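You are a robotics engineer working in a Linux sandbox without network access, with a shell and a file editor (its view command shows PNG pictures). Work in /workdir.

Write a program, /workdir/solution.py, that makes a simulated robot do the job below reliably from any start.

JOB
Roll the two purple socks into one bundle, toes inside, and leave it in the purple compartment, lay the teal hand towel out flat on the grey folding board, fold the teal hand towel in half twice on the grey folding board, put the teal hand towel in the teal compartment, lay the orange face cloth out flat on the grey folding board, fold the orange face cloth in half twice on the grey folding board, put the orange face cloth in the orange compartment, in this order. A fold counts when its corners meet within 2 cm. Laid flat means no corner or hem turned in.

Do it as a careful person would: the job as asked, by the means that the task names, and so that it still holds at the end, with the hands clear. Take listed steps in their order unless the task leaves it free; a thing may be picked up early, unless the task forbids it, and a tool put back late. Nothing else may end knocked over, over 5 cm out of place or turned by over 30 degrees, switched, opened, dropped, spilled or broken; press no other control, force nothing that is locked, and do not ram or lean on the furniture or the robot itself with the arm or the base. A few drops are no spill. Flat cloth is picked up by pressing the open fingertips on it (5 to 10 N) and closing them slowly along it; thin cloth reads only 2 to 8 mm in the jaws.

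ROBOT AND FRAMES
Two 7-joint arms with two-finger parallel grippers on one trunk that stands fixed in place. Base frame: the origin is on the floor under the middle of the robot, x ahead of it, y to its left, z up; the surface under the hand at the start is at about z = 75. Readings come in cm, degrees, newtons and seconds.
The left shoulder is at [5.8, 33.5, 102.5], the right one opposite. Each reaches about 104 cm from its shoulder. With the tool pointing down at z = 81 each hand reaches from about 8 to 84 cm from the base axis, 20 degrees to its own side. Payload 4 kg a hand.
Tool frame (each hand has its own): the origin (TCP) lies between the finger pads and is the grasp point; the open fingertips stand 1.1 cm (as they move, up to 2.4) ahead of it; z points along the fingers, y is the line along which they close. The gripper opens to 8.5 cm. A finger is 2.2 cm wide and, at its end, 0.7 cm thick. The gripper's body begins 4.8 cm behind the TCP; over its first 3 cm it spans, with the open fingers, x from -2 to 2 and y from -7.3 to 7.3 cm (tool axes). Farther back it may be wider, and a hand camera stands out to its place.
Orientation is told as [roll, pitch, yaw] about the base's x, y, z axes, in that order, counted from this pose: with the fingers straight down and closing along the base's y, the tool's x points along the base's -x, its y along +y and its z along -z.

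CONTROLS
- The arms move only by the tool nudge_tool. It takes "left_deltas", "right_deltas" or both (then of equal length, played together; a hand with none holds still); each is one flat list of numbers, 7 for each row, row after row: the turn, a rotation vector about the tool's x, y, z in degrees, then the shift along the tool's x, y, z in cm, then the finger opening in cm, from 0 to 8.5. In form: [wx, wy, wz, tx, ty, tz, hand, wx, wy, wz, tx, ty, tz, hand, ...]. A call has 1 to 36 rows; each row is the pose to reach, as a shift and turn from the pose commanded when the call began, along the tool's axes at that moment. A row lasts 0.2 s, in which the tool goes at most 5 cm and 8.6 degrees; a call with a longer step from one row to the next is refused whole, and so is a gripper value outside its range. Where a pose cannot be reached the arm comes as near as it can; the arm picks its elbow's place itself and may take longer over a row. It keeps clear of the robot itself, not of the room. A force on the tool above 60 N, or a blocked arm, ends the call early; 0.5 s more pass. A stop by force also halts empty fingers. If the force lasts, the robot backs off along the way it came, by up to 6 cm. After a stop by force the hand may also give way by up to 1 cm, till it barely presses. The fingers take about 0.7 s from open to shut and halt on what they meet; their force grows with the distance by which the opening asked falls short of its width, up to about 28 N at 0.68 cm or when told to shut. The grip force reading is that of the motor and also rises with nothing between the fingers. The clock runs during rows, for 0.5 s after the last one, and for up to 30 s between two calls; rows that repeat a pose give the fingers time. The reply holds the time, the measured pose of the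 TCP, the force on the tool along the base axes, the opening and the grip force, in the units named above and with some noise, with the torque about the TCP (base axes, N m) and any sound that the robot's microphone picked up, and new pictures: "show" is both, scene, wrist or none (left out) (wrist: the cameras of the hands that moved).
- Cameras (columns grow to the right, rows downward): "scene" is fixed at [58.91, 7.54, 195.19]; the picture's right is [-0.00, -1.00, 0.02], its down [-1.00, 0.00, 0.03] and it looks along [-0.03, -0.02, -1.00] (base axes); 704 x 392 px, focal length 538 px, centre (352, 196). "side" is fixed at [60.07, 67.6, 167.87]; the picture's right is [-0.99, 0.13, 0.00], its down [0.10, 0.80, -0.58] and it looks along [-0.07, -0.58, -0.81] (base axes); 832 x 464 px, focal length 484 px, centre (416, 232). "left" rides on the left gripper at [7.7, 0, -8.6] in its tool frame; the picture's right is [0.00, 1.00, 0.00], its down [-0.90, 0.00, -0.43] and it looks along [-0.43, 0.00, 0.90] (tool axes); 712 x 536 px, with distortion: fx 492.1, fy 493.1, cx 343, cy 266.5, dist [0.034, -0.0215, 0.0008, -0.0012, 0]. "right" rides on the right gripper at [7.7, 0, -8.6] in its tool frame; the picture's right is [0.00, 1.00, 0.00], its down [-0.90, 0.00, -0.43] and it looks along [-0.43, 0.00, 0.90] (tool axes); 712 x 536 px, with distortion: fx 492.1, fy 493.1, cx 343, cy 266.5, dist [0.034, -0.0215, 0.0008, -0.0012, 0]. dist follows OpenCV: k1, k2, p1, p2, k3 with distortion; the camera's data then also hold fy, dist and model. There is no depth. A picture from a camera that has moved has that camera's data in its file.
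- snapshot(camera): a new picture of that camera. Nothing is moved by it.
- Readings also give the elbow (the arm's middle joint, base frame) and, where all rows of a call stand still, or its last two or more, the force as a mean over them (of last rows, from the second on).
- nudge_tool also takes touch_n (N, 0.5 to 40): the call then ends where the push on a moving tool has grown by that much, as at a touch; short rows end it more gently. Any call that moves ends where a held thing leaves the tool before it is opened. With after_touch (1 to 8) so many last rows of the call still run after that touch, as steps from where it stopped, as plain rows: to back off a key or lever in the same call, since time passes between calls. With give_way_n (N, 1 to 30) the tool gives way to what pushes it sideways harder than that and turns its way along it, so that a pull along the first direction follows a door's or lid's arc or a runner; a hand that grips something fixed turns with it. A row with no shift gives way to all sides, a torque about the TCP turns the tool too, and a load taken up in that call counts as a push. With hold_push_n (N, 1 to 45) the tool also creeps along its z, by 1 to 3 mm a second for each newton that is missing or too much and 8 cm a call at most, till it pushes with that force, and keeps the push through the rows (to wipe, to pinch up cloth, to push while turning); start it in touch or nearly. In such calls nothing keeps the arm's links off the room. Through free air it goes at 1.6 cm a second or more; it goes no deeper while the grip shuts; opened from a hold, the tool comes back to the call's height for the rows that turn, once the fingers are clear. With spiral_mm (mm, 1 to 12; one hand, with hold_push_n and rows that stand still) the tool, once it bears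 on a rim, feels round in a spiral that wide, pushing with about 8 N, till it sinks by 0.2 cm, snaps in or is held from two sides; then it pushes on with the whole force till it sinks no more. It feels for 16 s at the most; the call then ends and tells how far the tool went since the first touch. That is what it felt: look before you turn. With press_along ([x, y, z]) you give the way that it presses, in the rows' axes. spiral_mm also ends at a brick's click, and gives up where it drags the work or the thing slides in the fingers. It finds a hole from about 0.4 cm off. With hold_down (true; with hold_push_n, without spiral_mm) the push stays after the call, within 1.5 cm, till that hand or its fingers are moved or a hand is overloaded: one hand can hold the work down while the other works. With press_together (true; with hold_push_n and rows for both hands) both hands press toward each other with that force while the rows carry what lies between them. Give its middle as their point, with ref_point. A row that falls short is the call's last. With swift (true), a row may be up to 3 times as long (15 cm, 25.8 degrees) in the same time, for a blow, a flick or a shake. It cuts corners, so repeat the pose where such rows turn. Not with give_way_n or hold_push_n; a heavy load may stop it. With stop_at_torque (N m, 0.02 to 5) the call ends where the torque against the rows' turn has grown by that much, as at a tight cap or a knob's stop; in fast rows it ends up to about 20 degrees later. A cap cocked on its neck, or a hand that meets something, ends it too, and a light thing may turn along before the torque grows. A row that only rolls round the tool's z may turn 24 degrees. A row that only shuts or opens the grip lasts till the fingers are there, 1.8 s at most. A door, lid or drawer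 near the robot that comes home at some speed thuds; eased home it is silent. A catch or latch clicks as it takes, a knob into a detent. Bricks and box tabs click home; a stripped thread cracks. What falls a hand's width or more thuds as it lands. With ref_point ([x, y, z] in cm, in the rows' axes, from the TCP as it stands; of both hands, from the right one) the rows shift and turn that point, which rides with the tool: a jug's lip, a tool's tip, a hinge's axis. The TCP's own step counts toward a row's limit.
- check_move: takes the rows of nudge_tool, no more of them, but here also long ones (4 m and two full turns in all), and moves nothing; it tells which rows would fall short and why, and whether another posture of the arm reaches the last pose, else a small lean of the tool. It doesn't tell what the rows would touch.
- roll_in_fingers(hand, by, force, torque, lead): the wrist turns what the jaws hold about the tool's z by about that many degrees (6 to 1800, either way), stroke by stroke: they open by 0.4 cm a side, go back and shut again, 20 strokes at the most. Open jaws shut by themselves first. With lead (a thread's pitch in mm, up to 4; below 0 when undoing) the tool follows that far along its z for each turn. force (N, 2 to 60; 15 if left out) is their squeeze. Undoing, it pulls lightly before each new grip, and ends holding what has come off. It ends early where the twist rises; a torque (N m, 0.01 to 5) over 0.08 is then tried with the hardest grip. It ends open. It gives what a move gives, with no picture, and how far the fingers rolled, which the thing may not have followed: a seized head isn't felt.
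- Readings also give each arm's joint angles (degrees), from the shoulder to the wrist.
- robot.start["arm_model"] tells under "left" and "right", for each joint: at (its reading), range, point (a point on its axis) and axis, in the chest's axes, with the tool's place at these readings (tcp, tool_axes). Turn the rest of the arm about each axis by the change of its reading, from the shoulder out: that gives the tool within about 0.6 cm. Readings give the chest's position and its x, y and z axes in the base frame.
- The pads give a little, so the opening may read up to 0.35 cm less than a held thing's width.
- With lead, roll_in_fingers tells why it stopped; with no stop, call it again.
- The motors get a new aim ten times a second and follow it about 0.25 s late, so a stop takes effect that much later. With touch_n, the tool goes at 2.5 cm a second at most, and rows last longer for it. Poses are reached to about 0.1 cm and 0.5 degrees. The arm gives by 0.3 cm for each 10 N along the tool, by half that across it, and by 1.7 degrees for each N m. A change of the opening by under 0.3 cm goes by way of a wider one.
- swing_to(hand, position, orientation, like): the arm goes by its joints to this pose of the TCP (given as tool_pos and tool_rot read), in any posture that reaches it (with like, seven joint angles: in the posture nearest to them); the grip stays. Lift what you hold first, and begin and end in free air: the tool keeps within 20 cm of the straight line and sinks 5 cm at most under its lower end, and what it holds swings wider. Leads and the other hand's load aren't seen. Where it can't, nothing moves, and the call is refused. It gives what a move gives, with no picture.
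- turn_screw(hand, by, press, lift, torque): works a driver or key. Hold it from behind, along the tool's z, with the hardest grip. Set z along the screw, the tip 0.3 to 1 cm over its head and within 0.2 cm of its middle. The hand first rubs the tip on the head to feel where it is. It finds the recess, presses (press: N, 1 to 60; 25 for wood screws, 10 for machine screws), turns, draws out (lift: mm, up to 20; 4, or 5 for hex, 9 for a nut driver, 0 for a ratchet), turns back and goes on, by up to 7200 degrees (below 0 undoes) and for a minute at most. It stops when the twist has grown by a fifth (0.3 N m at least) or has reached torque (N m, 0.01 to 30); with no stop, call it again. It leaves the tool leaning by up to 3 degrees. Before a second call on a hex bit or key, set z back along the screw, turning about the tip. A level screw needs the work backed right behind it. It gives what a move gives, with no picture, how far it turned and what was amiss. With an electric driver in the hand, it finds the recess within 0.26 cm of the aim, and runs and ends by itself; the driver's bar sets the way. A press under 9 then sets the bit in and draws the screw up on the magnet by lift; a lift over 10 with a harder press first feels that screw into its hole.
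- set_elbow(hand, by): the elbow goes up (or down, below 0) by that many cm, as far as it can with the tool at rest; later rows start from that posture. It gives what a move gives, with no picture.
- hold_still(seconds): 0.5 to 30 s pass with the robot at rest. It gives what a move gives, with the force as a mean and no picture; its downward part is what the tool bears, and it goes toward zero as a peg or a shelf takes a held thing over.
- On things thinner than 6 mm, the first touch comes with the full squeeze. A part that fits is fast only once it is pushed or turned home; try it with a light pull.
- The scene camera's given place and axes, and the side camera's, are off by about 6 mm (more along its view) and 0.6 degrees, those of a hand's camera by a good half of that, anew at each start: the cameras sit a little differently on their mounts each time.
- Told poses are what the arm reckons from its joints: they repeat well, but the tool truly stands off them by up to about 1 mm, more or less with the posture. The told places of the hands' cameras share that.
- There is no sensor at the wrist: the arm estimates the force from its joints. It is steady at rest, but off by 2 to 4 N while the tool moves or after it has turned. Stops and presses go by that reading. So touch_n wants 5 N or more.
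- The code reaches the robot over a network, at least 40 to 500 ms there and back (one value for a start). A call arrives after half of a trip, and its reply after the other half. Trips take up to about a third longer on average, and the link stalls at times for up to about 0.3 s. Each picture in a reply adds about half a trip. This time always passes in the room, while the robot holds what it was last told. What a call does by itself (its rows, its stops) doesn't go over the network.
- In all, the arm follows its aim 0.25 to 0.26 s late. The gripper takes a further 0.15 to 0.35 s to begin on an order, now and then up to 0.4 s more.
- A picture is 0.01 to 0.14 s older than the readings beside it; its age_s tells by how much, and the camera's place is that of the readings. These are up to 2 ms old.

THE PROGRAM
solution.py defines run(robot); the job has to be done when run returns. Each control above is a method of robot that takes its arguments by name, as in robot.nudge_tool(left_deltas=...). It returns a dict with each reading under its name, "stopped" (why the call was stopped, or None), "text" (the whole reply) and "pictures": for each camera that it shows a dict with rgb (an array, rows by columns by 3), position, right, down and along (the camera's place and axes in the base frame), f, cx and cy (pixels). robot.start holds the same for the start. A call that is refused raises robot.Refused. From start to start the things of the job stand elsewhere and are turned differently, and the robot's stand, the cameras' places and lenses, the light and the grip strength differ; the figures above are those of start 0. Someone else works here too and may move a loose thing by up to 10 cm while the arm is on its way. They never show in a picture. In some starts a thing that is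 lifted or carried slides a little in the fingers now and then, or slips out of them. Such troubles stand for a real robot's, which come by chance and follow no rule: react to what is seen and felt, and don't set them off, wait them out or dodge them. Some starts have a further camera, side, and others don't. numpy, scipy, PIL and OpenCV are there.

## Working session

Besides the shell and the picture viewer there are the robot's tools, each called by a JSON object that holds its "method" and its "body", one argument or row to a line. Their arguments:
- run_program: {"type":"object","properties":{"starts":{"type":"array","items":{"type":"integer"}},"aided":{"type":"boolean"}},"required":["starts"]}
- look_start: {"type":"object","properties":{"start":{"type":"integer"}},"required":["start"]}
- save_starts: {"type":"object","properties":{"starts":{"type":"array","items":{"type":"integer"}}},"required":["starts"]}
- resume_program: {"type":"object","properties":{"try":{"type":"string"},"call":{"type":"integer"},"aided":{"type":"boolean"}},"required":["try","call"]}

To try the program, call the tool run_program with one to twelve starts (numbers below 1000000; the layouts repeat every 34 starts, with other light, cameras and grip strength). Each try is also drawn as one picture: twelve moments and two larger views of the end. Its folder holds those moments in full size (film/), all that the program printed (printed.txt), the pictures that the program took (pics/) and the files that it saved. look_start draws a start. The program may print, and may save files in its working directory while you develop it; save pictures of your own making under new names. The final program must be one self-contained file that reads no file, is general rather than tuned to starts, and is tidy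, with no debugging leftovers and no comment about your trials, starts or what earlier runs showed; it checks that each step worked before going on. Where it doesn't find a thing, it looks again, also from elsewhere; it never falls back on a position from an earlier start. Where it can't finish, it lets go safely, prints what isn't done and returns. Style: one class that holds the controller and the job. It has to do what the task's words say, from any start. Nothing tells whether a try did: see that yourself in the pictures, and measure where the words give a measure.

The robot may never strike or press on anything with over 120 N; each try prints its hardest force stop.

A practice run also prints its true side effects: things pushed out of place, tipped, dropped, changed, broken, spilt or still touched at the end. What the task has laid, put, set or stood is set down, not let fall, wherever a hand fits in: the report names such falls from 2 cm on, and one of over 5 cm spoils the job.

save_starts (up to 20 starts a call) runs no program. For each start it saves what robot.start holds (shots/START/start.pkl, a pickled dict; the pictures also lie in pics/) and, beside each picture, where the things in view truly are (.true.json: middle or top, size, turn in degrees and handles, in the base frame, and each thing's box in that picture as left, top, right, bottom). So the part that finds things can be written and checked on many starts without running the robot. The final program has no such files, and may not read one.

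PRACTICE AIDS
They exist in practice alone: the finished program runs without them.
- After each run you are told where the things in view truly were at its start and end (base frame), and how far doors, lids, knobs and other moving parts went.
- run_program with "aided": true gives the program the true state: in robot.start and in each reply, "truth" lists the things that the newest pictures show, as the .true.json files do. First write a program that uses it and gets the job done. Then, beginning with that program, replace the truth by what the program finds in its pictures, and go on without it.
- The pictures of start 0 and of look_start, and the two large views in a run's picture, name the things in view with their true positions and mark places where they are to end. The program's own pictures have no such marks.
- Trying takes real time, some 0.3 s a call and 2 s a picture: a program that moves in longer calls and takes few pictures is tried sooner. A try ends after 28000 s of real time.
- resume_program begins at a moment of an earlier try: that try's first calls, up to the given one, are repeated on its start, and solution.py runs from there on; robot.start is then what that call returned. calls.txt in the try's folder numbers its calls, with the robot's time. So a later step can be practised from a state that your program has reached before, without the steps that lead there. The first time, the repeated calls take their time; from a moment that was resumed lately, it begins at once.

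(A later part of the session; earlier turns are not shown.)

```bash
cd /workdir/dev; cat c_see.py
```

```text
    # Pictures

    def camera(self, name, corrected=True):
        """A camera's last picture with its place and axes (right, down, along) in the board's frame."""
        picture = self.state['pictures'][name]
        axes = self.axes.T @ np.stack([picture[k] for k in ('right', 'down', 'along')], 1)
        place = self.local(*picture['position'])
        if corrected and name in self.mount:
            place, axes = self.remounted(place, axes, self.mount[name])
        return picture, place, axes

    @staticmethod
    def remounted(place, axes, error):
        return place + axes @ error[:3], axes @ Rotation.from_rotvec(error[3:], degrees=True).as_matrix()

    def sample(self, name, points, corrected=True):
        """What a camera shows at these points: log colour, and how steeply each is seen (0 where it isn't)."""
        picture, place, axes = self.camera(name, corrected)
        rays = (points - place).astype('f4')
        x, y, depth = np.moveaxis(rays @ axes.astype('f4'), -1, 0)
        x, y = (np.clip(k / np.maximum(depth, 1e-3), -3, 3) for k in (x, y))
        r2 = x * x + y * y
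        seen = (depth > 1) & (r2 < 2.5)
        if name in HANDS:
            seen &= (y < 0.09) | (np.abs(x) < 0.27) & (self.grip[name] > 8)
        if 'dist' in picture:
            k1, k2, p1, p2, k3 = map(float, picture['dist'])
            q = 1 + r2 * (k1 + r2 * (k2 + r2 * k3))
            x, y = x * q + 2 * p1 * x * y + p2 * (r2 + 2 * x * x), y * q + p1 * (r2 + 2 * y * y) + 2 * p2 * x * y
        col, row = picture['cx'] + picture['f'] * x, picture['cy'] + picture.get('fy', picture['f']) * y
        height, width = picture['rgb'].shape[:2]
        seen &= (col > 1) & (col < width - 2) & (row > 1) & (row < height - 2)
        smooth = cv2.GaussianBlur(picture['rgb'].astype('f4'), (0, 0), 0.7)
        colour = np.log(cv2.remap(smooth, col.astype('f4'), row.astype('f4'), cv2.INTER_LINEAR) + 4)
        return colour - self.white.get(name, 0), seen * -rays[..., 2] / np.linalg.norm(rays, axis=-1)

    def chart(self, cameras, z, anew=True):
        """Join the cameras' last pictures into one plan of the table at height z, with the mat's grey as zero."""
        if anew:
            self.plan, self.steep, self.crease = np.zeros(GRID.shape, 'f4'), np.zeros(U.shape, 'f4'), np.zeros(U.shape, 'f4')
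        for name in cameras:
            colour, steep = self.sample(name, GRID + z * UP)
            better, both = steep > self.steep, (np.minimum(steep, self.steep) > 0.7)
            if area(both) > 50:
                colour += np.median(self.plan[both] - colour[both])
            self.plan[better] = colour[better]
            self.crease[better] = ndimage.gaussian_gradient_magnitude(colour.mean(-1), 1.0)[better] / CELL
            self.steep = np.maximum(self.steep, steep)
        self.seen = self.steep > 0

    def tints(self):
        r, g, b = np.moveaxis(cv2.GaussianBlur(self.plan, (0, 0), 0.8), -1, 0)
        return r - g, b - g, g

    def coloured(self, colour):
        """Where the plan shows the colour of the socks or of one of the cloths."""
        red, blue, light = self.tints()
        if colour == 'purple':
            mask = (red + blue > 0.3) & (red > 0.05) & (blue > 0.12)
        elif colour == 'orange':
            mask = (red - blue > np.where(ON_MAT, 0.5, 0.8)) & (red > 0.2)
        else:
            mask = (red < -0.2) & (blue > -0.25)
        mask = morph(mask & self.seen & (light > -2.2), cv2.MORPH_OPEN, 0.15)
        if colour == 'teal' and mask.any():
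            total, weight = (cv2.blur(k.astype('f4'), (41, 41)) for k in (light * mask, mask))
            mask |= morph(mask, cv2.MORPH_CLOSE, 1.5) & (light > total / (weight + 1e-6) + 0.12)
        return mask

    def eye(self, hand, target, height):
        """A pose from which the hand's camera looks at target, from straight above if the arm reaches."""
        target, yaw = at(target, 0), 90 * SIDE[hand]
        outward = heading(target - self.shoulder(hand))
        for lean in sorted(range(-30, 66, 3), key=abs):
            axes = tilt(outward, lean) @ attitude(yaw, 25.5, -yaw)
            point = target - axes @ (height * CAMERA_AIM + CAMERA)
            if self.reaches(hand, point, axes):
                break
        return point, axes, OPEN

    def park(self, hand):
        return self.eye(hand, vec(np.clip(self.local(52, 0, 0)[0], -12, 0), 33 * SIDE[hand]), 38)

    def look(self, z, targets=(vec(-2, 18), vec(-2, -18)), height=39.0):
        """Chart the board with both hands' cameras."""
        self.travel({h: self.eye(h, target, height) for h, target in zip(HANDS, targets)}, show='wrist')
        self.need_pictures(HANDS)
        self.chart(HANDS, z)

    def look_at(self, hand, target, z, height=36.0, anew=True):
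        """Chart a place with one hand's camera; the other hand makes room."""
        poses = {h: self.eye(h, target, height) if h == hand else self.park(h) for h in HANDS}
        self.travel(poses, show='wrist')
        self.need_pictures([hand])
        self.chart([hand], z, anew)

    def need_pictures(self, cameras):
        pictures = dict(self.state.get('pictures') or {})
        for name in cameras:
            if name not in pictures:
                pictures.update(self.call('snapshot', camera=name)['pictures'])
        self.state['pictures'] = pictures

    def moved(self, hands, colour, mask):
        """Whether the hands' cameras show a thing to lie otherwise than in mask."""
        self.need_pictures(hands)
        self.chart(hands, 0.6)
        near = np.zeros(U.shape, bool)
        for h in hands:
            near |= np.linalg.norm(GRID - at(self.tip(h), 0), axis=-1) < 8
        return area(morph((self.coloured(colour) != mask) & near & self.seen, cv2.MORPH_OPEN, 0.8)) > 6

    # Finding the board and the compartments

    def survey(self):
        for hand in HANDS:
            if self.wound_up(hand):
                self.swing(hand, self.pos(hand), self.rot(hand))
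        self.state['pictures'] = self.robot.start['pictures']
        if not self.spot_board():
            for hand in HANDS:
                self.swing(hand, vec(38, 48 * SIDE[hand], 108), attitude(45 * SIDE[hand]))
            self.state['pictures'] = {}
            self.need_pictures(self.robot.start['pictures'])
            if not self.spot_board():
                raise GaveUp('the folding board was not found')
        self.touch_board()
        self.calibrate()

    def spot_board(self):
        """Find roughly, by the fixed cameras, a grey oblong with purple on it and wood round it."""
        x, y = np.meshgrid(np.arange(0, 130, 0.5), np.arange(-110, 130, 0.5), indexing='ij')
        fixed = [name for name in self.state['pictures'] if name not in HANDS]
        warm, purple = np.zeros(x.shape, 'f4'), np.zeros(x.shape, 'f4')
        for name in fixed:
            colour, steep = self.sample(name, np.stack([x, y, 0 * x + 76], -1))
            r, g, b = np.moveaxis(colour, -1, 0)
            warm += (r - b > 0.2) * (steep > 0) / len(fixed)
            purple += (r + b - 2 * g > 0.3) * (b > g) * (steep > 0) / len(fixed)
        best = (0.0,)
        dx, dy = np.meshgrid(*[np.arange(-32, 32.1, 0.5)] * 2, indexing='ij')
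        for yaw in range(-88, 90, 2):
            c, s, _ = way(yaw)
            out = np.maximum(np.abs(dx * c + dy * s) - MAT[0], np.abs(dy * c - dx * s) - MAT[1]) + 0.5
            ring, brim, inside = ((k / k.sum()).astype('f4') for k in ((out > 0) & (out < 2.5), (out <= 0) & (out > -2.5), out <= 0))
            score = cv2.filter2D(warm, -1, ring - brim - inside) + cv2.filter2D(purple, -1, inside)
            k = np.unravel_index(np.argmax(score), score.shape)
            best = max(best, (float(score[k]), x[k], y[k], yaw))
        self.spot_score = best[0]
        if best[0] < 0.45:
            return False
        self.origin, self.axes = vec(best[1], best[2], 76), turn(UP, best[3])
        for name in fixed:
            self.balance(name)
        self.chart(fixed[:1], 0)
        return True

    def balance(self, name):
        """Take the colour in which a camera shows the mat as its white."""
        self.white.pop(name, None)
        colour, steep = self.sample(name, GRID[::5, ::5])
        r, g, b = np.moveaxis(colour, -1, 0)
        grey = ON_MAT[::5, ::5] & (steep > 0) & (np.abs(r + b - 2 * g) < 0.15) & (r - b < 0.15) & (g > 4)
        if grey.sum() > 50:
            self.white[name] = np.median(colour[grey], 0)

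    def touch_board(self):
        """Feel the board's height on a bare spot."""
        bare = ndimage.distance_transform_edt(ON_MAT & ~self.coloured('purple')) * CELL
        hand = self.nearer_hand(0 * UP)
        spot = GRID.reshape(-1, 3)[np.argmax(np.minimum(bare, 5) - 0.01 * np.linalg.norm(GRID - self.shoulder(hand), axis=-1))]
        point, axes = self.fit(hand, spot + 2.5 * UP, attitude(90 * SIDE[hand]))
        self.travel({h: (point + 2 * UP, axes, 0) if h == hand else self.park(h) for h in HANDS})
        self.move({hand: [(point,), (), ()]})
        if not self.move({hand: [(point - 6 * UP,)]}, step=0.3, touch_n=7):
            self.move({hand: [()] * 4}, hold_push_n=5)
            self.origin[2] += (self.pos(hand) - over(0 * UP, self.rot(hand), 0))[2]

    def mat_edges(self, hand):
        """Rays, in the camera's axes, to the mat's edges: for each edge its normal and the rays."""
        _, place, axes = self.camera(hand, False)
        across, found = np.arange(-3, 3.01, 0.05), []
        for k in range(4):
            normal, along = way(90 * k), way(90 * k + 90)
            feet = MAT[k % 2] * normal + np.arange(3 - MAT[1 - k % 2], MAT[1 - k % 2] - 3, 0.5)[:, None] * along
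            colour, steep = self.sample(hand, feet[:, None] + across[:, None] * normal, False)
            warmth = ndimage.gaussian_filter1d(colour[..., 0] - colour[..., 2], 1.0, axis=1)
            points = []
            for foot, profile, seen in zip(feet, warmth, steep > 0):
                i = np.argmax(profile > 0.28)
                if 12 < i < len(across) - 8 and seen[i - 12:i + 8].all() and np.abs(profile[i - 12:i - 6]).max() < 0.1:
                    points.append(foot + np.interp(0.28, profile[i - 1:i + 1], across[i - 1:i + 1]) * normal)
            if len(points) > 8:
                found.append((hand, place, axes, k, (np.array(points) - place) @ axes))
        return found

    def calibrate(self):
        """Fit the board's place and the mounting errors of the hands' cameras to the mat's edges in several views."""
        edges = []
        for view in range(3):
            if view == 0:
                poses = {h: self.eye(h, vec(-2, 16 * SIDE[h]), 39) for h in HANDS}
            else:
                poses = {h: (*self.fit(h, vec((-1, -12)[view - 1], 17 * SIDE[h], 18), attitude((180, 20)[view - 1] * SIDE[h]), OPEN), OPEN)
                         for h in HANDS}
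            self.travel(poses, show='wrist')
            self.need_pictures(HANDS)
            for h in HANDS:
                if view == 0:
                    self.balance(h)
                edges += self.mat_edges(h)
        if len({edge[3] for edge in edges}) < 4:
            raise GaveUp('the edges of the folding board were not found')

        def misfit(x):
            parts = [np.r_[8 * (x[3:5] - MAT), x[5:]] * 0.28]
            for hand, place, axes, k, rays in edges:
                place, axes = self.remounted(place, axes, x[5:11] if hand == 'left' else x[11:])
                rays = rays @ axes.T
                hits = place - rays * place[2] / rays[:, 2:]
                parts.append((hits - at(x, 0)) @ way(90 * k + x[2]) - x[3 + k % 2])
            return np.concatenate(parts)

        self.fitted = optimize.least_squares(misfit, np.r_[0, 0, 0, MAT, np.zeros(12)], loss='soft_l1', f_scale=0.08)
        x = self.fitted.x
        self.mount = {'left': x[5:11], 'right': x[11:]}
        self.origin, self.axes = self.origin + self.axes @ at(x, 0), self.axes @ turn(UP, x[2])

    def compartments(self):
        """The floors of the three compartments in the plan, by colour."""
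        red, blue, light = self.tints()
        floors = {'purple': (red + blue > 0.35) & (blue > 0.15), 'teal': (red < -0.3) & (blue > -0.25),
                  'orange': (red - blue > 1.0)}
        found = {}
        for colour, mask in floors.items():
            for part in blobs(morph(mask & self.seen & ~AT_BOARD, cv2.MORPH_OPEN, 0.5), 100):
                _, size, _ = cv2.minAreaRect(outline(part)[:, :2].astype('f4'))
                if area(part) > 0.8 * size[0] * size[1]:
                    found.setdefault(colour, []).append(box(part))
        return found

    def find_sorter(self):
        """Find the three compartments that lie side by side: by a fixed camera or a hand's, then from close by."""
        def side_by_side():
            found = self.compartments()
            for purple in found.get('purple', []):
                near = {c: min(found[c], key=lambda k: length(k.mean(0) - purple.mean(0))) for c in found}
                if len(near) == 3 and all(length(k.mean(0) - purple.mean(0)) < 24 for k in near.values()):
                    return near
            return None

        self.need_pictures(['scene'])
        self.balance('scene')
        self.chart(['scene'], FLOOR)
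        rough = side_by_side()
        places = [(np.min(list(rough.values()), (0, 1)) + np.max(list(rough.values()), (0, 1))) / 2] if rough else []
        for place in places + [vec(0, -42, 0), vec(0, 42, 0)]:
            hand = self.nearer_hand(place)
            for u in (-8.5, 8.5):
                self.look_at(hand, place + vec(u, 2 * SIDE[hand], 0), FLOOR, 40, anew=u < 0)
            self.bins = side_by_side() or rough
            if self.bins:
                return
        raise GaveUp('the compartments were not found')
```

```bash
cd /workdir/dev; cat e_cloth.py
```

```text
    # Laying a cloth flat

    def cloth(self, colour):
        """The mask of the cloth where it lies on the board, or None."""
        parts = blobs(self.coloured(colour) & AT_BOARD, 40)
        return parts[0] if parts else None

    def corners(self, mask):
        """The pointed places of an outline, each with how much it looks like one of the cloth's own corners."""
        rim, found = outline(mask), []
        creases = GRID[morph(mask, cv2.MORPH_ERODE, 0.5) & (self.crease > 0.3)]
        unseen = GRID[morph(mask, cv2.MORPH_DILATE, 0.3) & ~(self.seen & AT_BOARD)]
        ahead, behind = np.roll(rim, -18, 0) - rim, np.roll(rim, 18, 0) - rim
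        angles = np.degrees(np.arctan2(np.cross(ahead, behind)[:, 2], (ahead * behind).sum(1))) % 360
        for i in np.flatnonzero((angles == ndimage.minimum_filter1d(angles, 31, mode='wrap')) & (angles < 140)):
            around = np.roll(rim, -i, 0) - rim[i]
            edges = [unit(around[s * 28] - around[s * 6]) for s in (1, -1)]
            spread, point = (abs(wrap(heading(a) - heading(b))) for a, b in (edges, around[[5, -5]]))
            plain = np.sort(np.r_[np.linalg.norm(creases - rim[i], axis=1), [6.0] * 9])[8]
            cut = (np.linalg.norm(unseen - rim[i], axis=1) < 1.5).any()
            odds = 1.3 * min(plain, 3.5) - abs(spread - 86) / 18 - (point - 100) / 18 - 4 * cut - 1
            found.append({'index': i, 'place': rim[i], 'inward': unit(edges[0] + edges[1]), 'plain': plain,
                          'merit': 1 / (1 + np.exp(-odds)), 'x': (spread, point, plain, cut)})
        return found

    def fetch(self, colour, place=None):
        """Lift the cloth out of the tray, or from where it lies, and trail it onto the board."""
        for attempt in range(5):
            place = self.find_heap(colour)
            if place is None:
                continue
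            hand = self.nearer_hand(place)
            self.look_at(hand, place + vec(0, 6 * SIDE[hand], 0), 0.5, 34)
            shown = self.coloured(colour)
            parts = [m for m in blobs(shown, 40) if length(GRID[m].mean(0) - place) < 15]
            if not parts:
                continue
            points = GRID[morph(parts[0], cv2.MORPH_ERODE, 2.6 + 0.5 * attempt)]
            if not len(points):
                continue
            spot = points[np.argmax(points @ way(heading(-at(np.sign(points.mean(0)), 0))))]
            if self.pinch({hand: (at(spot, FLOOR + 0.6), attitude(90 * SIDE[hand]), 4.0, 0 * UP)}, (colour, shown)):
                self.trail(hand, colour, 0.7)
                return
            self.let_go([hand])
        raise GaveUp(f'the {colour} cloth could not be picked up')

    def find_heap(self, colour):
        """Roughly where a cloth lies away from the board and the compartments."""
        sorter = np.mean(list(self.bins.values()), (0, 1))
        elsewhere = np.linalg.norm(GRID - sorter, axis=-1) > 27
        hand = self.nearer_hand(-sorter)
        self.look_at(hand, vec(0, 41 * SIDE[hand], 0), 0.5, 40)
        parts = blobs(self.coloured(colour) & elsewhere, 40)
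        return GRID[parts[0]].mean(0) if parts else None

    def trail(self, hand, colour, merit):
        """Let the cloth hang from one hand, then lay it across the board, low end first."""
        other = HANDS[hand == 'left']
        self.travel({other: self.park(other)})
        hang, side = np.hypot(*CLOTH_SIZE[colour]) - 4, SIDE[hand]
        axes, start = attitude(90 * side, 20, -90 * side), self.tip(hand)
        end = min(hang / 2 - 1, 17.0)
        path = [at(start, max(start[2], 18)), vec(-2, start[1], hang), vec(-2, (end - hang + 5) * side, hang + 1)]
        laying = [vec(-2, (end - hang + 7) * side, hang - 6), vec(-2, (end - 6) * side, 7), vec(-2, end * side, 1.2)]
        self.move({hand: [self.fit(hand, p, axes) for p in path] + [(), ()] + [self.fit(hand, p, axes) for p in laying]})
        self.last_held, self.missed, self.lays = [(self.tip(hand), merit)], [], 0
        self.let_go([hand], 4.0)

    def misses(self, place):
        return sum(length(place - p) < 4 for p in self.missed)

    def pick_pair(self, colour, mask):
        """Two corners by which to hang the cloth, at best the ends of a long edge; and whether that edge lies free."""
        rim, (long, short) = outline(mask), CLOTH_SIZE[colour]
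        corners = [c for c in self.corners(mask) if -MAT[0] - 3 < c['place'][0] < MAT[0] + 1]
        nearly_flat = area(mask) > 0.78 * long * short
        for corner in corners:
            corner['held'] = False
        for place, merit in self.last_held if corners and not nearly_flat else []:
            corner = min(corners, key=lambda c: length(c['place'] - place) - 3 * c['merit'])
            if length(corner['place'] - place) < 7:
                corner.update(held=True, merit=max(corner['merit'], 0.9 * merit), inward=unit(corner['inward'] + unit(at(place, 0) - corner['place'])))
        to_edge = ndimage.distance_transform_edt((self.crease < 0.3) & morph(mask, cv2.MORPH_ERODE, 0.1)) * CELL
        best = (0.0, None)
        for one in corners:
            for other in corners:
                chord = other['place'] - one['place']
                span, along = length(chord), unit(chord)
                if length(chord + 4.2 * (other['inward'] - one['inward'])) < 14:
                    continue
                arc = np.roll(rim, -one['index'], 0)[:(other['index'] - one['index']) % len(rim)]
                straight = np.abs(np.cross(arc - one['place'], along)[:, 2]).max() < 2.5 + nearly_flat
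                edge = straight and -6 < span - long < 1.5
                both = min(one['merit'], other['merit'])
                covered = np.mean(to_edge[cell(np.linspace(one['place'], other['place']))] > 1.2)
                score = 1 + one['merit'] + other['merit'] + 0.3 * along[1] ** 2 - 1.5 * covered
                score += np.interp(span - long, (-15, -5, 1, 3), (0, 0.6, 0.6, 0.1))
                score += (0, 0.3, -0.7)[one['held'] + other['held']]
                score += edge * (both + 2 * nearly_flat - 0.05 * along[1])
                score -= 0.6 * (straight and long > short + 5 and abs(span - short) < 2.5)
                score -= sum(0.6 * self.misses(c['place']) + 0.1 * max(4.5 - c['plain'], 0) * (not c['held']) for c in (one, other))
                if score > best[0]:
                    best = score, (one, other, edge)
        return best[1]

    def edge_grip(self, point, inward, yaw, depth, cant, drift, sideways=None):
        """A grip with one finger off the cloth's edge at point and the other on the cloth."""
        spare = 0.9
        axes = tilt(heading(inward), cant) @ attitude(yaw, 0 if sideways is None else 12, 0 if sideways is None else heading(sideways))
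        return at(point + (depth - spare) / 2 * inward, 0.25), axes, depth + spare, drift * (depth + spare) / 2 * inward

    def spread(self, colour, mask, one, other, edge):
        """Hang the cloth taut between both hands and lay it down like a curtain."""
        long, short = CLOTH_SIZE[colour]
        inward = np.cross(UP, unit(other['place'] - one['place']))
        held = dict(zip(HANDS, sorted((one, other), key=lambda c: -c['place'][1])))
        line = heading(held['left']['place'] - held['right']['place'])
        way_of, grips = self.P['lay'], {}
        for h, corner in held.items():
            yaw, along, misses = line - 90 + 90 * SIDE[h], -SIDE[h] * way(line), self.misses(corner['place'])
            if edge and corner['merit'] > 0.6 and corner['plain'] > 4 and area(mask) > 0.56 * long * short and not misses:
                grips[h] = self.edge_grip(corner['place'] + 1.6 * along, inward, yaw, way_of['depth'], 4, way_of['drift'], along)
            else:
                spot = corner['place'] + (4.2 + 0.7 * misses) * corner['inward']
                grips[h] = at(spot, 0.6), attitude(yaw, 12, heading(along)), min(4.8 + 1.5 * misses, 8), 0 * UP
        gap = length(grips['left'][0] - grips['right'][0])
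        for h, (tip, axes, width, shift) in grips.items():
            grips[h] = tip, tilt(line + 90 + 90 * SIDE[h], np.clip(3 * (20 - gap), 0, 18)) @ axes, width, shift

        def carry(*stations, **options):
            return self.move({h: [self.fit(h, centre + SIDE[h] * span / 2 * way(line),
                                           attitude(line - 90 + 90 * SIDE[h], np.clip(72 - 3 * span, 12, 30), line + 90 + 90 * SIDE[h]))
                                  for centre, line, span in stations] + [()] for h in HANDS}, **options)

        if self.pinch(grips, (colour, self.coloured(colour))):
            self.move({h: [(self.pos(h) + 3 * UP,), (), ()] for h in HANDS}, step=1.5)
        if not all(map(self.holds, HANDS)):
            self.missed += [held[h]['place'] for h in HANDS if not self.holds(h)]
            self.move({h: [(self.pos(h) - np.clip(self.tip(h)[2] - 1.5, 0, 2.5) * self.holds(h) * UP,)] for h in HANDS})
            self.let_go(HANDS, 4.5)
            return
        centre, span = (self.tip('left') + self.tip('right')) / 2, max(length(self.tip('left') - self.tip('right')) - 2, 14)
        hang, v = short - 1.5 if edge else short + 5, np.clip(self.local(60, 0, 0)[1], long / 2 - 19.5, 19.5 - long / 2) * 0.7
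        high = vec(4, v, hang + 6)
        carry((at(centre, 9), line, span), ((at(centre, 9) + high) / 2, (line + 90) / 2, span), (high, 90, span))
        most = long - 2.5 if edge else np.hypot(long, short) - 5
        if all(map(self.holds, HANDS)) and most > span:
            self.move({h: [(self.pos(h) + vec(0, SIDE[h] * (most - span) / 2, 0),)] for h in HANDS}, step=0.4, touch_n=5, retries=0)
        span = length(self.tip('left') - self.tip('right'))
        self.note('span', span)
        for h in HANDS:
            if self.holds(h) and not all(map(self.holds, HANDS)):
                self.trail(h, colour, held[h]['merit'])
                return
        taut = span > long - 2
        span = min(span - 1.0, 39)
        profile = ((11.5, hang + 5), (11.5, hang), (-2.5, 9.5), (-10.5, 2.6), (way_of['end'], way_of['height']))
        carry(*[(vec(u, v, z), 90, span) for u, z in profile], step=3)
        self.last_held, self.missed = [(self.tip(h), 0.9 if taut else held[h]['merit']) for h in HANDS], []
        self.lays += 1
        self.let_go(HANDS, 3.6, vec(-1.8 * way_of['shift'], 0, 0))

    def lies_flat(self, colour, mask):
        """Whether the cloth shows whole with sharp corners, square to the board, long side across, and all on the board."""
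        long, short = CLOTH_SIZE[colour]
        corners, rim = box(mask), outline(mask)
        sides = np.linalg.norm(corners - np.roll(corners, -1, 0), axis=1)
        blunt = []
        for corner in corners:
            around = np.roll(rim, -np.argmin(np.linalg.norm(rim - corner, axis=1)), 0) - corner
            blunt.append(abs(wrap(heading(around[22]) - heading(around[-22]))))
        self.note('sides', sides, area(mask), np.array(blunt), corners[:, :2].ravel())
        return (area(mask) > 0.955 * long * short and np.abs(sides - (long, short, long, short)).max() < 1.4 and max(blunt) < 112
                and abs(wrap(heading(corners[0] - corners[1]) - 90)) < 12 and corners[:, 0].max() < 15
                and (np.abs(corners[:, :2]) < np.add(MAT, 0.6)).all())

    def flatten(self, colour):
        """Spread the cloth until it lies flat; gives its corners."""
        for _ in range(14):
            self.look(0.5)
            mask = self.cloth(colour)
            if mask is None:
                self.fetch(colour)
            elif self.lies_flat(colour, mask):
                self.last_held, self.missed, self.lays = [], [], 0
                return box(mask)
            else:
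                pair = self.pick_pair(colour, mask)
                if pair is None or len(self.missed) > 3 or self.lays > 2 and area(mask) < 0.65 * np.prod(CLOTH_SIZE[colour]):
                    self.shake_out(colour, mask)
                else:
                    self.spread(colour, mask, *pair)
        raise GaveUp(f'the {colour} cloth could not be laid flat')

    def shake_out(self, colour, mask):
        """Lift the cloth by one corner and trail it anew."""
        corner = max(self.corners(mask), key=lambda c: c['merit'] - 0.4 * self.misses(c['place']) - 0.1 * max(c['place'][0] - 13, 0))
        misses = self.misses(corner['place'])
        spot = corner['place'] + (4.2 + 0.7 * misses) * corner['inward']
        hand = self.nearer_hand(spot, 0 * UP)
        other = HANDS[hand == 'left']
        self.travel({other: self.park(other)})
        if self.pinch({hand: (at(spot, 0.6), attitude(90 * SIDE[hand]), min(4.8 + 1.5 * misses, 8), 0 * UP)}):
            self.trail(hand, colour, corner['merit'])
        else:
            self.missed.append(corner['place'])
            self.let_go([hand], 4.5)
```

```bash
cd /workdir/dev; cat d_socks.py f_fold.py
```

```text
    # Socks

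    @staticmethod
    def sock_ends(mask):
        """The toe and the cuff of a sock: for each the middle of the end and the direction into the sock."""
        points, ends = GRID[mask][::3], []
        end = points.mean(0)
        for _ in range(2):
            end = points[np.argmax(np.linalg.norm(points - end, axis=1))]
            near = points[np.linalg.norm(points - end, axis=1) < 17]
            inward = unit(near.mean(0) - end)
            for _ in range(5):
                depth = (near - end) @ inward
                first, second = (near[np.abs(depth - k) < 1.5].mean(0) for k in (6, 12))
                inward = unit(second - first)
            depth = (near - first) @ inward
            ends.append((np.sum(depth < depth.min() + 2), first + depth.min() * inward, inward))
        return [end[1:] for end in sorted(ends, key=lambda end: end[0])]

    def stack_socks(self):
        """Lay the farther sock on the nearer one; gives the toe end and the heading of the foot."""
        for _ in range(5):
            self.look(0.3)
            purple = self.coloured('purple')
            socks = blobs(purple & AT_BOARD, 120)
            if not socks:
                continue
            if len(socks) == 1:
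                toe, _ = self.sock_ends(socks[0])
                return toe[0], heading(toe[1])
            lower, upper = sorted(socks[:2], key=lambda mask: U[mask].mean())
            carry = GRID[lower].mean(0) - GRID[upper].mean(0)
            moves = []
            for source, goal, depth in zip(self.sock_ends(upper), self.sock_ends(lower), (5.5, 2.5)):
                aside = 2.6 * np.sign(np.cross(source[1], carry)[2])
                places = [end + depth * inward + aside * np.cross(UP, inward) for end, inward in (source, goal)]
                moves.append((*places, heading(source[1]), wrap(heading(goal[1]) - heading(source[1]))))
            moves = dict(zip(HANDS, sorted(moves, key=lambda m: -m[0][1])))
            grips = {h: (at(source, 0.3), attitude(self.wrist_yaw(h, along + 90, 180)), 2.5, 0 * UP)
                     for h, (source, _, along, _) in moves.items()}
            if self.pinch(grips, ('purple', purple)):
                paths = {}
                for h, (_, goal, _, twist) in moves.items():
                    axes = turn(UP, twist) @ grips[h][1]
                    paths[h] = [(self.pos(h) + 4 * UP,), self.fit(h, at(goal, 4.2), axes), self.fit(h, at(goal, 1.0), axes)]
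                self.move(paths, step=2.5)
            self.let_go(HANDS)
        raise GaveUp('the socks could not be laid on each other')

    def roll_socks(self, rear, course):
        """Turn the toe end over and over toward the cuffs; gives the bundle's place and the heading of the last turn."""
        hand = 'left' if way(course)[1] > 0 else 'right'
        anchor, turns = vec(np.clip(self.local(56, 0, 0)[0], -9, -4), -6 * SIDE[hand], 0), 0
        for _ in range(14):
            def square(course, lean=0.0):
                return attitude(course + 90 * SIDE[hand], lean, course + 180)

            view = at(rear + 4 * way(course) + 1.5 * way(course + 90 * SIDE[hand]), 15)
            self.travel({h: (*self.fit(h, view, square(course)), OPEN) if h == hand else self.park(h) for h in HANDS}, show='wrist')
            self.need_pictures([hand])
            self.chart([hand], 0.8)
            socks = blobs(self.coloured('purple') & AT_BOARD, 20)
            if not socks:
                self.look(0.8)
                socks = blobs(self.coloured('purple') & AT_BOARD, 20)
                if not socks:
                    break
            points, ahead, across = GRID[socks[0]], way(course), way(course + 90)
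            near = points[np.linalg.norm(points - rear, axis=1) < 6 + max(6, np.linalg.norm(points - rear, axis=1).min())] - rear
            depth = near @ ahead
            rear = rear + np.percentile(depth, 1) * ahead + (near[depth < np.percentile(depth, 1) + 3] @ across).mean() * across
            reach, width = 4.5 + 0.5 * turns, min(4.5 + 0.4 * turns, 7.5)
            hinge = rear + reach * ahead
            onward = (np.abs(np.linalg.norm(points - hinge, axis=1) - 7) < 1) & ((points - hinge) @ ahead > 2)
            if np.percentile((points - rear) @ ahead, 99) < reach + 4:
                return points.mean(0), course
            bend = np.clip(wrap(heading(points[onward].mean(0) - hinge) - course), -25, 25) if onward.sum() > 100 else 0.0
            if not self.pinch({hand: (rear + (width / 2 - 1) * ahead, square(course), width, 0 * UP)}, push=6):
                self.let_go([hand])
                continue
            back = -np.clip((hinge - anchor) @ ahead, 0, reach) * ahead if abs(course) < 80 else 0 * UP
            held, hinge, onto = self.tip(hand) + back, hinge + back, way(course + bend)
            self.move({hand: [(self.pos(hand) + back + 1.2 * UP,),
                              self.fit(hand, at(0.6 * held + 0.4 * hinge, 0.6 * reach), square(course)),
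                              self.fit(hand, at(hinge + 0.5 * onto, reach - 0.5), square(course + bend / 2, 8)),
                              self.fit(hand, at(hinge + (reach - 2) * onto, 0.5 + 0.3 * turns), square(course + bend, 15)), ()]}, step=2)
            self.let_go([hand], self.state[hand + '_opening'] + 2, 0.25 * UP, 3 * onto)
            rear, course, turns = hinge, course + bend, turns + 1
        raise GaveUp('the socks could not be rolled up')

    def stow_socks(self, place, course):
        """Carry the bundle to its compartment and set it down on its loose end."""
        goal = self.bins['purple'].mean(0)
        for _ in range(4):
            hand = self.nearer_hand(place, goal)
            self.look_at(hand, place, 2.0, 32)
            purple = self.coloured('purple')
            parts = blobs(purple & AT_BOARD, 20)
            if not parts:
                continue
            place = GRID[parts[0]].mean(0)
            yaw = self.wrist_yaw(hand, course + 90, 180)
            if not self.pinch({hand: (at(place, 0.3), attitude(yaw), OPEN, 0 * UP)}, push=5):
                self.let_go([hand], OPEN)
                continue
            twist = wrap(90 - course, 0, 180)
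            axes, trail = attitude(yaw + twist), way(course + twist)
            self.move({hand: [(self.pos(hand) + 8 * UP,), self.fit(hand, at(goal + 4 * trail, 8), axes),
                              self.fit(hand, at(goal + 2.5 * trail, 3.5), axes), self.fit(hand, at(goal, FLOOR + 0.4), axes), ()]}, step=3)
            self.let_go([hand], 7.0)
            self.look_at(hand, goal + vec(0, 4 * SIDE[hand], 0), 0.5, 30)
            return
        raise GaveUp('the sock bundle could not be put in its compartment')

    # Folding and putting away

    def top_corner(self, mask, corner, outward):
        """The corner of the uppermost layer, bounded by the shadows along its hems, near a corner of the outline."""
        near = mask & (np.linalg.norm(GRID - corner, axis=-1) < 11)
        crease = ndimage.gaussian_filter(self.crease, 1.0)
        plain = near & (crease < np.median(crease[near]) + 0.125)
        middle = blobs(morph(plain, cv2.MORPH_OPEN, 1.3), 5)
        if not middle:
            return corner - 5 * outward
        points = GRID[ndimage.binary_dilation(middle[0], iterations=12, mask=plain)]
        return points[np.argmax(points @ outward)] + 0.4 * outward

    def turn_over(self, grips, goals, cant, height):
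        """Carry the held edges in an arc to their goals and let them lie down."""
        paths = {}
        for h, goal in goals.items():
            start = at(self.tip(h), 0)
            course, rise = unit(goal - start), length(goal - start) / 2
            axes = tilt(heading(course), -cant) @ grips[h][1]
            paths[h] = [self.fit(h, start + f * (goal - start) + (z * rise + f * height) * UP, axes)
                        for f, z in ((0.08, 0.3), (0.3, 0.72), (0.55, 0.82), (0.8, 0.52), (0.95, 0.16), (1, 0))] + [()]
        self.move(paths, step=2.5, show='wrist')
        self.note('put')
        self.let_go(list(goals), 3.6, 1.7 * course)

    def stroke(self, strokes, z):
        """Slide the upper layers along with closed fingertips; strokes: for each hand the spot and the shift."""
        poses = {h: self.fit(h, at(spot, z), attitude(90 * SIDE[h], 12 * (len(strokes) - 1), -90 * SIDE[h])) for h, (spot, _) in strokes.items()}
        self.travel({h: (poses[h][0] + 4 * UP, poses[h][1], 0) if h in poses else self.park(h) for h in HANDS})
        self.move({h: [poses[h]] for h in poses}, step=1.5)
        self.move({h: [()] * 4 + [(self.pos(h) + shift + 0.4 * unit(shift),), (), ()] for h, (_, shift) in strokes.items()},
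                  step=0.4, hold_push_n=3)
        self.move({h: [(self.pos(h) + 1 * UP,), (self.pos(h) + 6 * UP,)] for h in poses})

    def fold_first(self, colour, flat, lead):
        """Bring the two far corners onto the near ones, shifted by lead."""
        way_of, grips, goals = self.P['first'], {}, {}
        for h, (far, near, far_other, near_other) in zip(HANDS, (flat[[3, 0, 2, 1]], flat[[2, 1, 3, 0]])):
            inward, along = unit(near - far), unit(far_other - far)
            yaw = wrap(heading(inward) - 180) + 90 * SIDE[h]
            grips[h] = self.edge_grip(far + 1.6 * along, inward, yaw, way_of['depth'], 4, way_of['drift'], along)
            goals[h] = near + lead + 1.6 * unit(near_other - near) - (way_of['depth'] - 0.7) * inward
        if not self.pinch(grips, (colour, self.coloured(colour))):
            self.let_go(HANDS)
            return False
        self.note('pinched')
        self.turn_over(grips, goals, 4, 1.0)
        return True

    def true_up_first(self, colour, flat, lead):
        """Stroke the halved cloth till its corners meet; gives its outline's corners and the two pairs of its own."""
        for strokes_left in range(3, -1, -1):
            self.look(1.0, (flat[0] + vec(2, -1.5, 0), flat[1] + vec(2, 1.5, 0)), 36)
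            mask = self.cloth(colour)
            if mask is None:
                return None
            halved, pairs, strokes = box(mask), [], {}
            for k, h in enumerate(HANDS):
                outward = vec(-1, SIDE[h], 0)
                upper = self.top_corner(mask, halved[k], unit(outward))
                lower = np.where((halved[k] - upper) * outward > 0.4, halved[k], outward * np.minimum(flat[k] * outward, halved[k] * outward))
                pairs.append((lower, upper))
                shift = lower + lead - upper
                if length(shift) > 0.75:
                    strokes[h] = upper - 3 * outward, shift
            gap = max(length(upper - lower) for lower, upper in pairs)
            self.note('first', np.array(pairs)[..., :2].ravel(), gap)
            if gap > 5:
                return None
            if not strokes or not strokes_left:
                return (halved, pairs) if gap < 1.8 else None
            self.stroke(strokes, 0.9)

    def fold_second(self, colour, halved, pairs, stay):
        """Bring one end of the halved cloth onto the other; stay is 0 where the left end stays, 1 for the right."""
        way_of, hand, other = self.P['second'], HANDS[1 - stay], HANDS[stay]
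        ends = [np.mean(pair, 0) + way_of['aside'] * unit(halved[3 - k] - halved[k]) for k, pair in enumerate(pairs)]
        inward = unit(ends[stay] - ends[1 - stay])
        start, goal = (ends[k] + ((pairs[k][0] - ends[k]) @ inward) * inward for k in (1 - stay, stay))
        yaw = wrap(heading(inward) + 90, 150 * SIDE[hand], 180)
        grips = {hand: self.edge_grip(start, inward, yaw, way_of['depth'], way_of['cant'], 1.0)}
        shown = self.coloured(colour)
        self.travel({other: self.park(other)})
        if not self.pinch(grips, (colour, shown)):
            self.let_go([hand])
            return False
        self.note('pinched')
        self.turn_over(grips, {hand: goal - (way_of['depth'] - way_of['short']) * inward}, way_of['cant'], 1.8)
        return True

    def true_up_second(self, colour, below, stay):
        """Stroke the quartered cloth till its four corners meet; gives its outline's corners and their widest gap."""
        hand = HANDS[stay]
        outward = vec(-1, SIDE[hand], 0)
        for strokes_left in range(3, -1, -1):
            self.look_at(hand, below[0] - vec(-2, 3 * SIDE[hand], 0), 1.6, 36)
            mask = self.cloth(colour)
            if mask is None:
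                return None, np.inf
            packet = box(mask)
            top = self.top_corner(mask, packet[stay], unit(outward))
            beyond = packet[stay] * outward > np.max(np.array([*below, top]) * outward, 0) + 0.3
            inner = np.where(beyond, packet[stay], outward * np.minimum(top * outward + (0, 0.8, 0), packet[stay] * outward))
            gap = max(length(a - b) for a in (*below, top, inner) for b in (top, inner, below[0]))
            shift = np.mean(below, 0) - (top + inner) / 2
            self.note('second', np.array([*below, inner, top])[:, :2].ravel(), gap, shift)
            if gap < 1.3 or gap > 6 or length(shift) < 0.4 or not strokes_left:
                return packet, gap
            self.stroke({hand: (top - 3 * outward, 1.2 * shift)}, 1.9)

    def stow_cloth(self, colour, packet, stay):
        """Take the folded cloth by its four corners together, carry it hanging and lay it in its compartment."""
        way_of, hand, other = self.P['stow'], HANDS[stay], HANDS[1 - stay]
        corner, bin_ = packet[stay], self.bins[colour]
        sides = packet[1 - stay] - corner, packet[3 - stay] - corner
        inward = unit(unit(sides[0]) + unit(sides[1]))
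        yaw = wrap(heading(inward), 150 * SIDE[hand], 180)
        spot = corner + way_of['depth'] * inward
        if not self.pinch({hand: (at(spot, 0.2), attitude(yaw), OPEN, 0 * UP)}, (colour, self.coloured(colour)), push=5):
            self.let_go([hand], OPEN)
            return False
        self.note('pinched')
        twist = wrap(heading(bin_[3] - bin_[0]) - heading(sides[1]))
        held, tail = turn(UP, twist) @ (spot - packet.mean(0)), packet[2 + stay] - spot
        spare = max(length(bin_[0] - bin_[1]) - length(sides[0]) - 6, 0) / 2
        goal, hang = bin_.mean(0) + held + spare * unit(bin_[stay] - bin_[1 - stay]), length(tail)
        lifting = [at(spot + f * tail, z * hang) for f, z in ((0.02, 0.25), (0.2, 0.6), (0.5, 0.9))] + [at(spot + 0.6 * tail, hang + 4)]
        self.move({hand: [self.fit(hand, p, attitude(yaw)) for p in lifting] + [()]}, step=2, show='both')
        self.note('hanging')
        tail = turn(UP, twist) @ tail
        laying = [at(goal + 0.75 * tail, hang + 4)] + [at(goal + f * tail, FLOOR + 0.4 + z * hang)
                                                       for f, z in ((0.75, 0.95), (0.45, 0.72), (0.22, 0.45), (0.08, 0.2), (0, 0))]
        self.move({hand: [self.fit(hand, p, attitude(yaw + twist)) for p in laying] + [()]}, step=2, show='both')
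        self.note('put')
        self.let_go([hand], 5.5)
        self.look_at(hand, goal - 0.4 * held, 0.8, 36)
        return True
```

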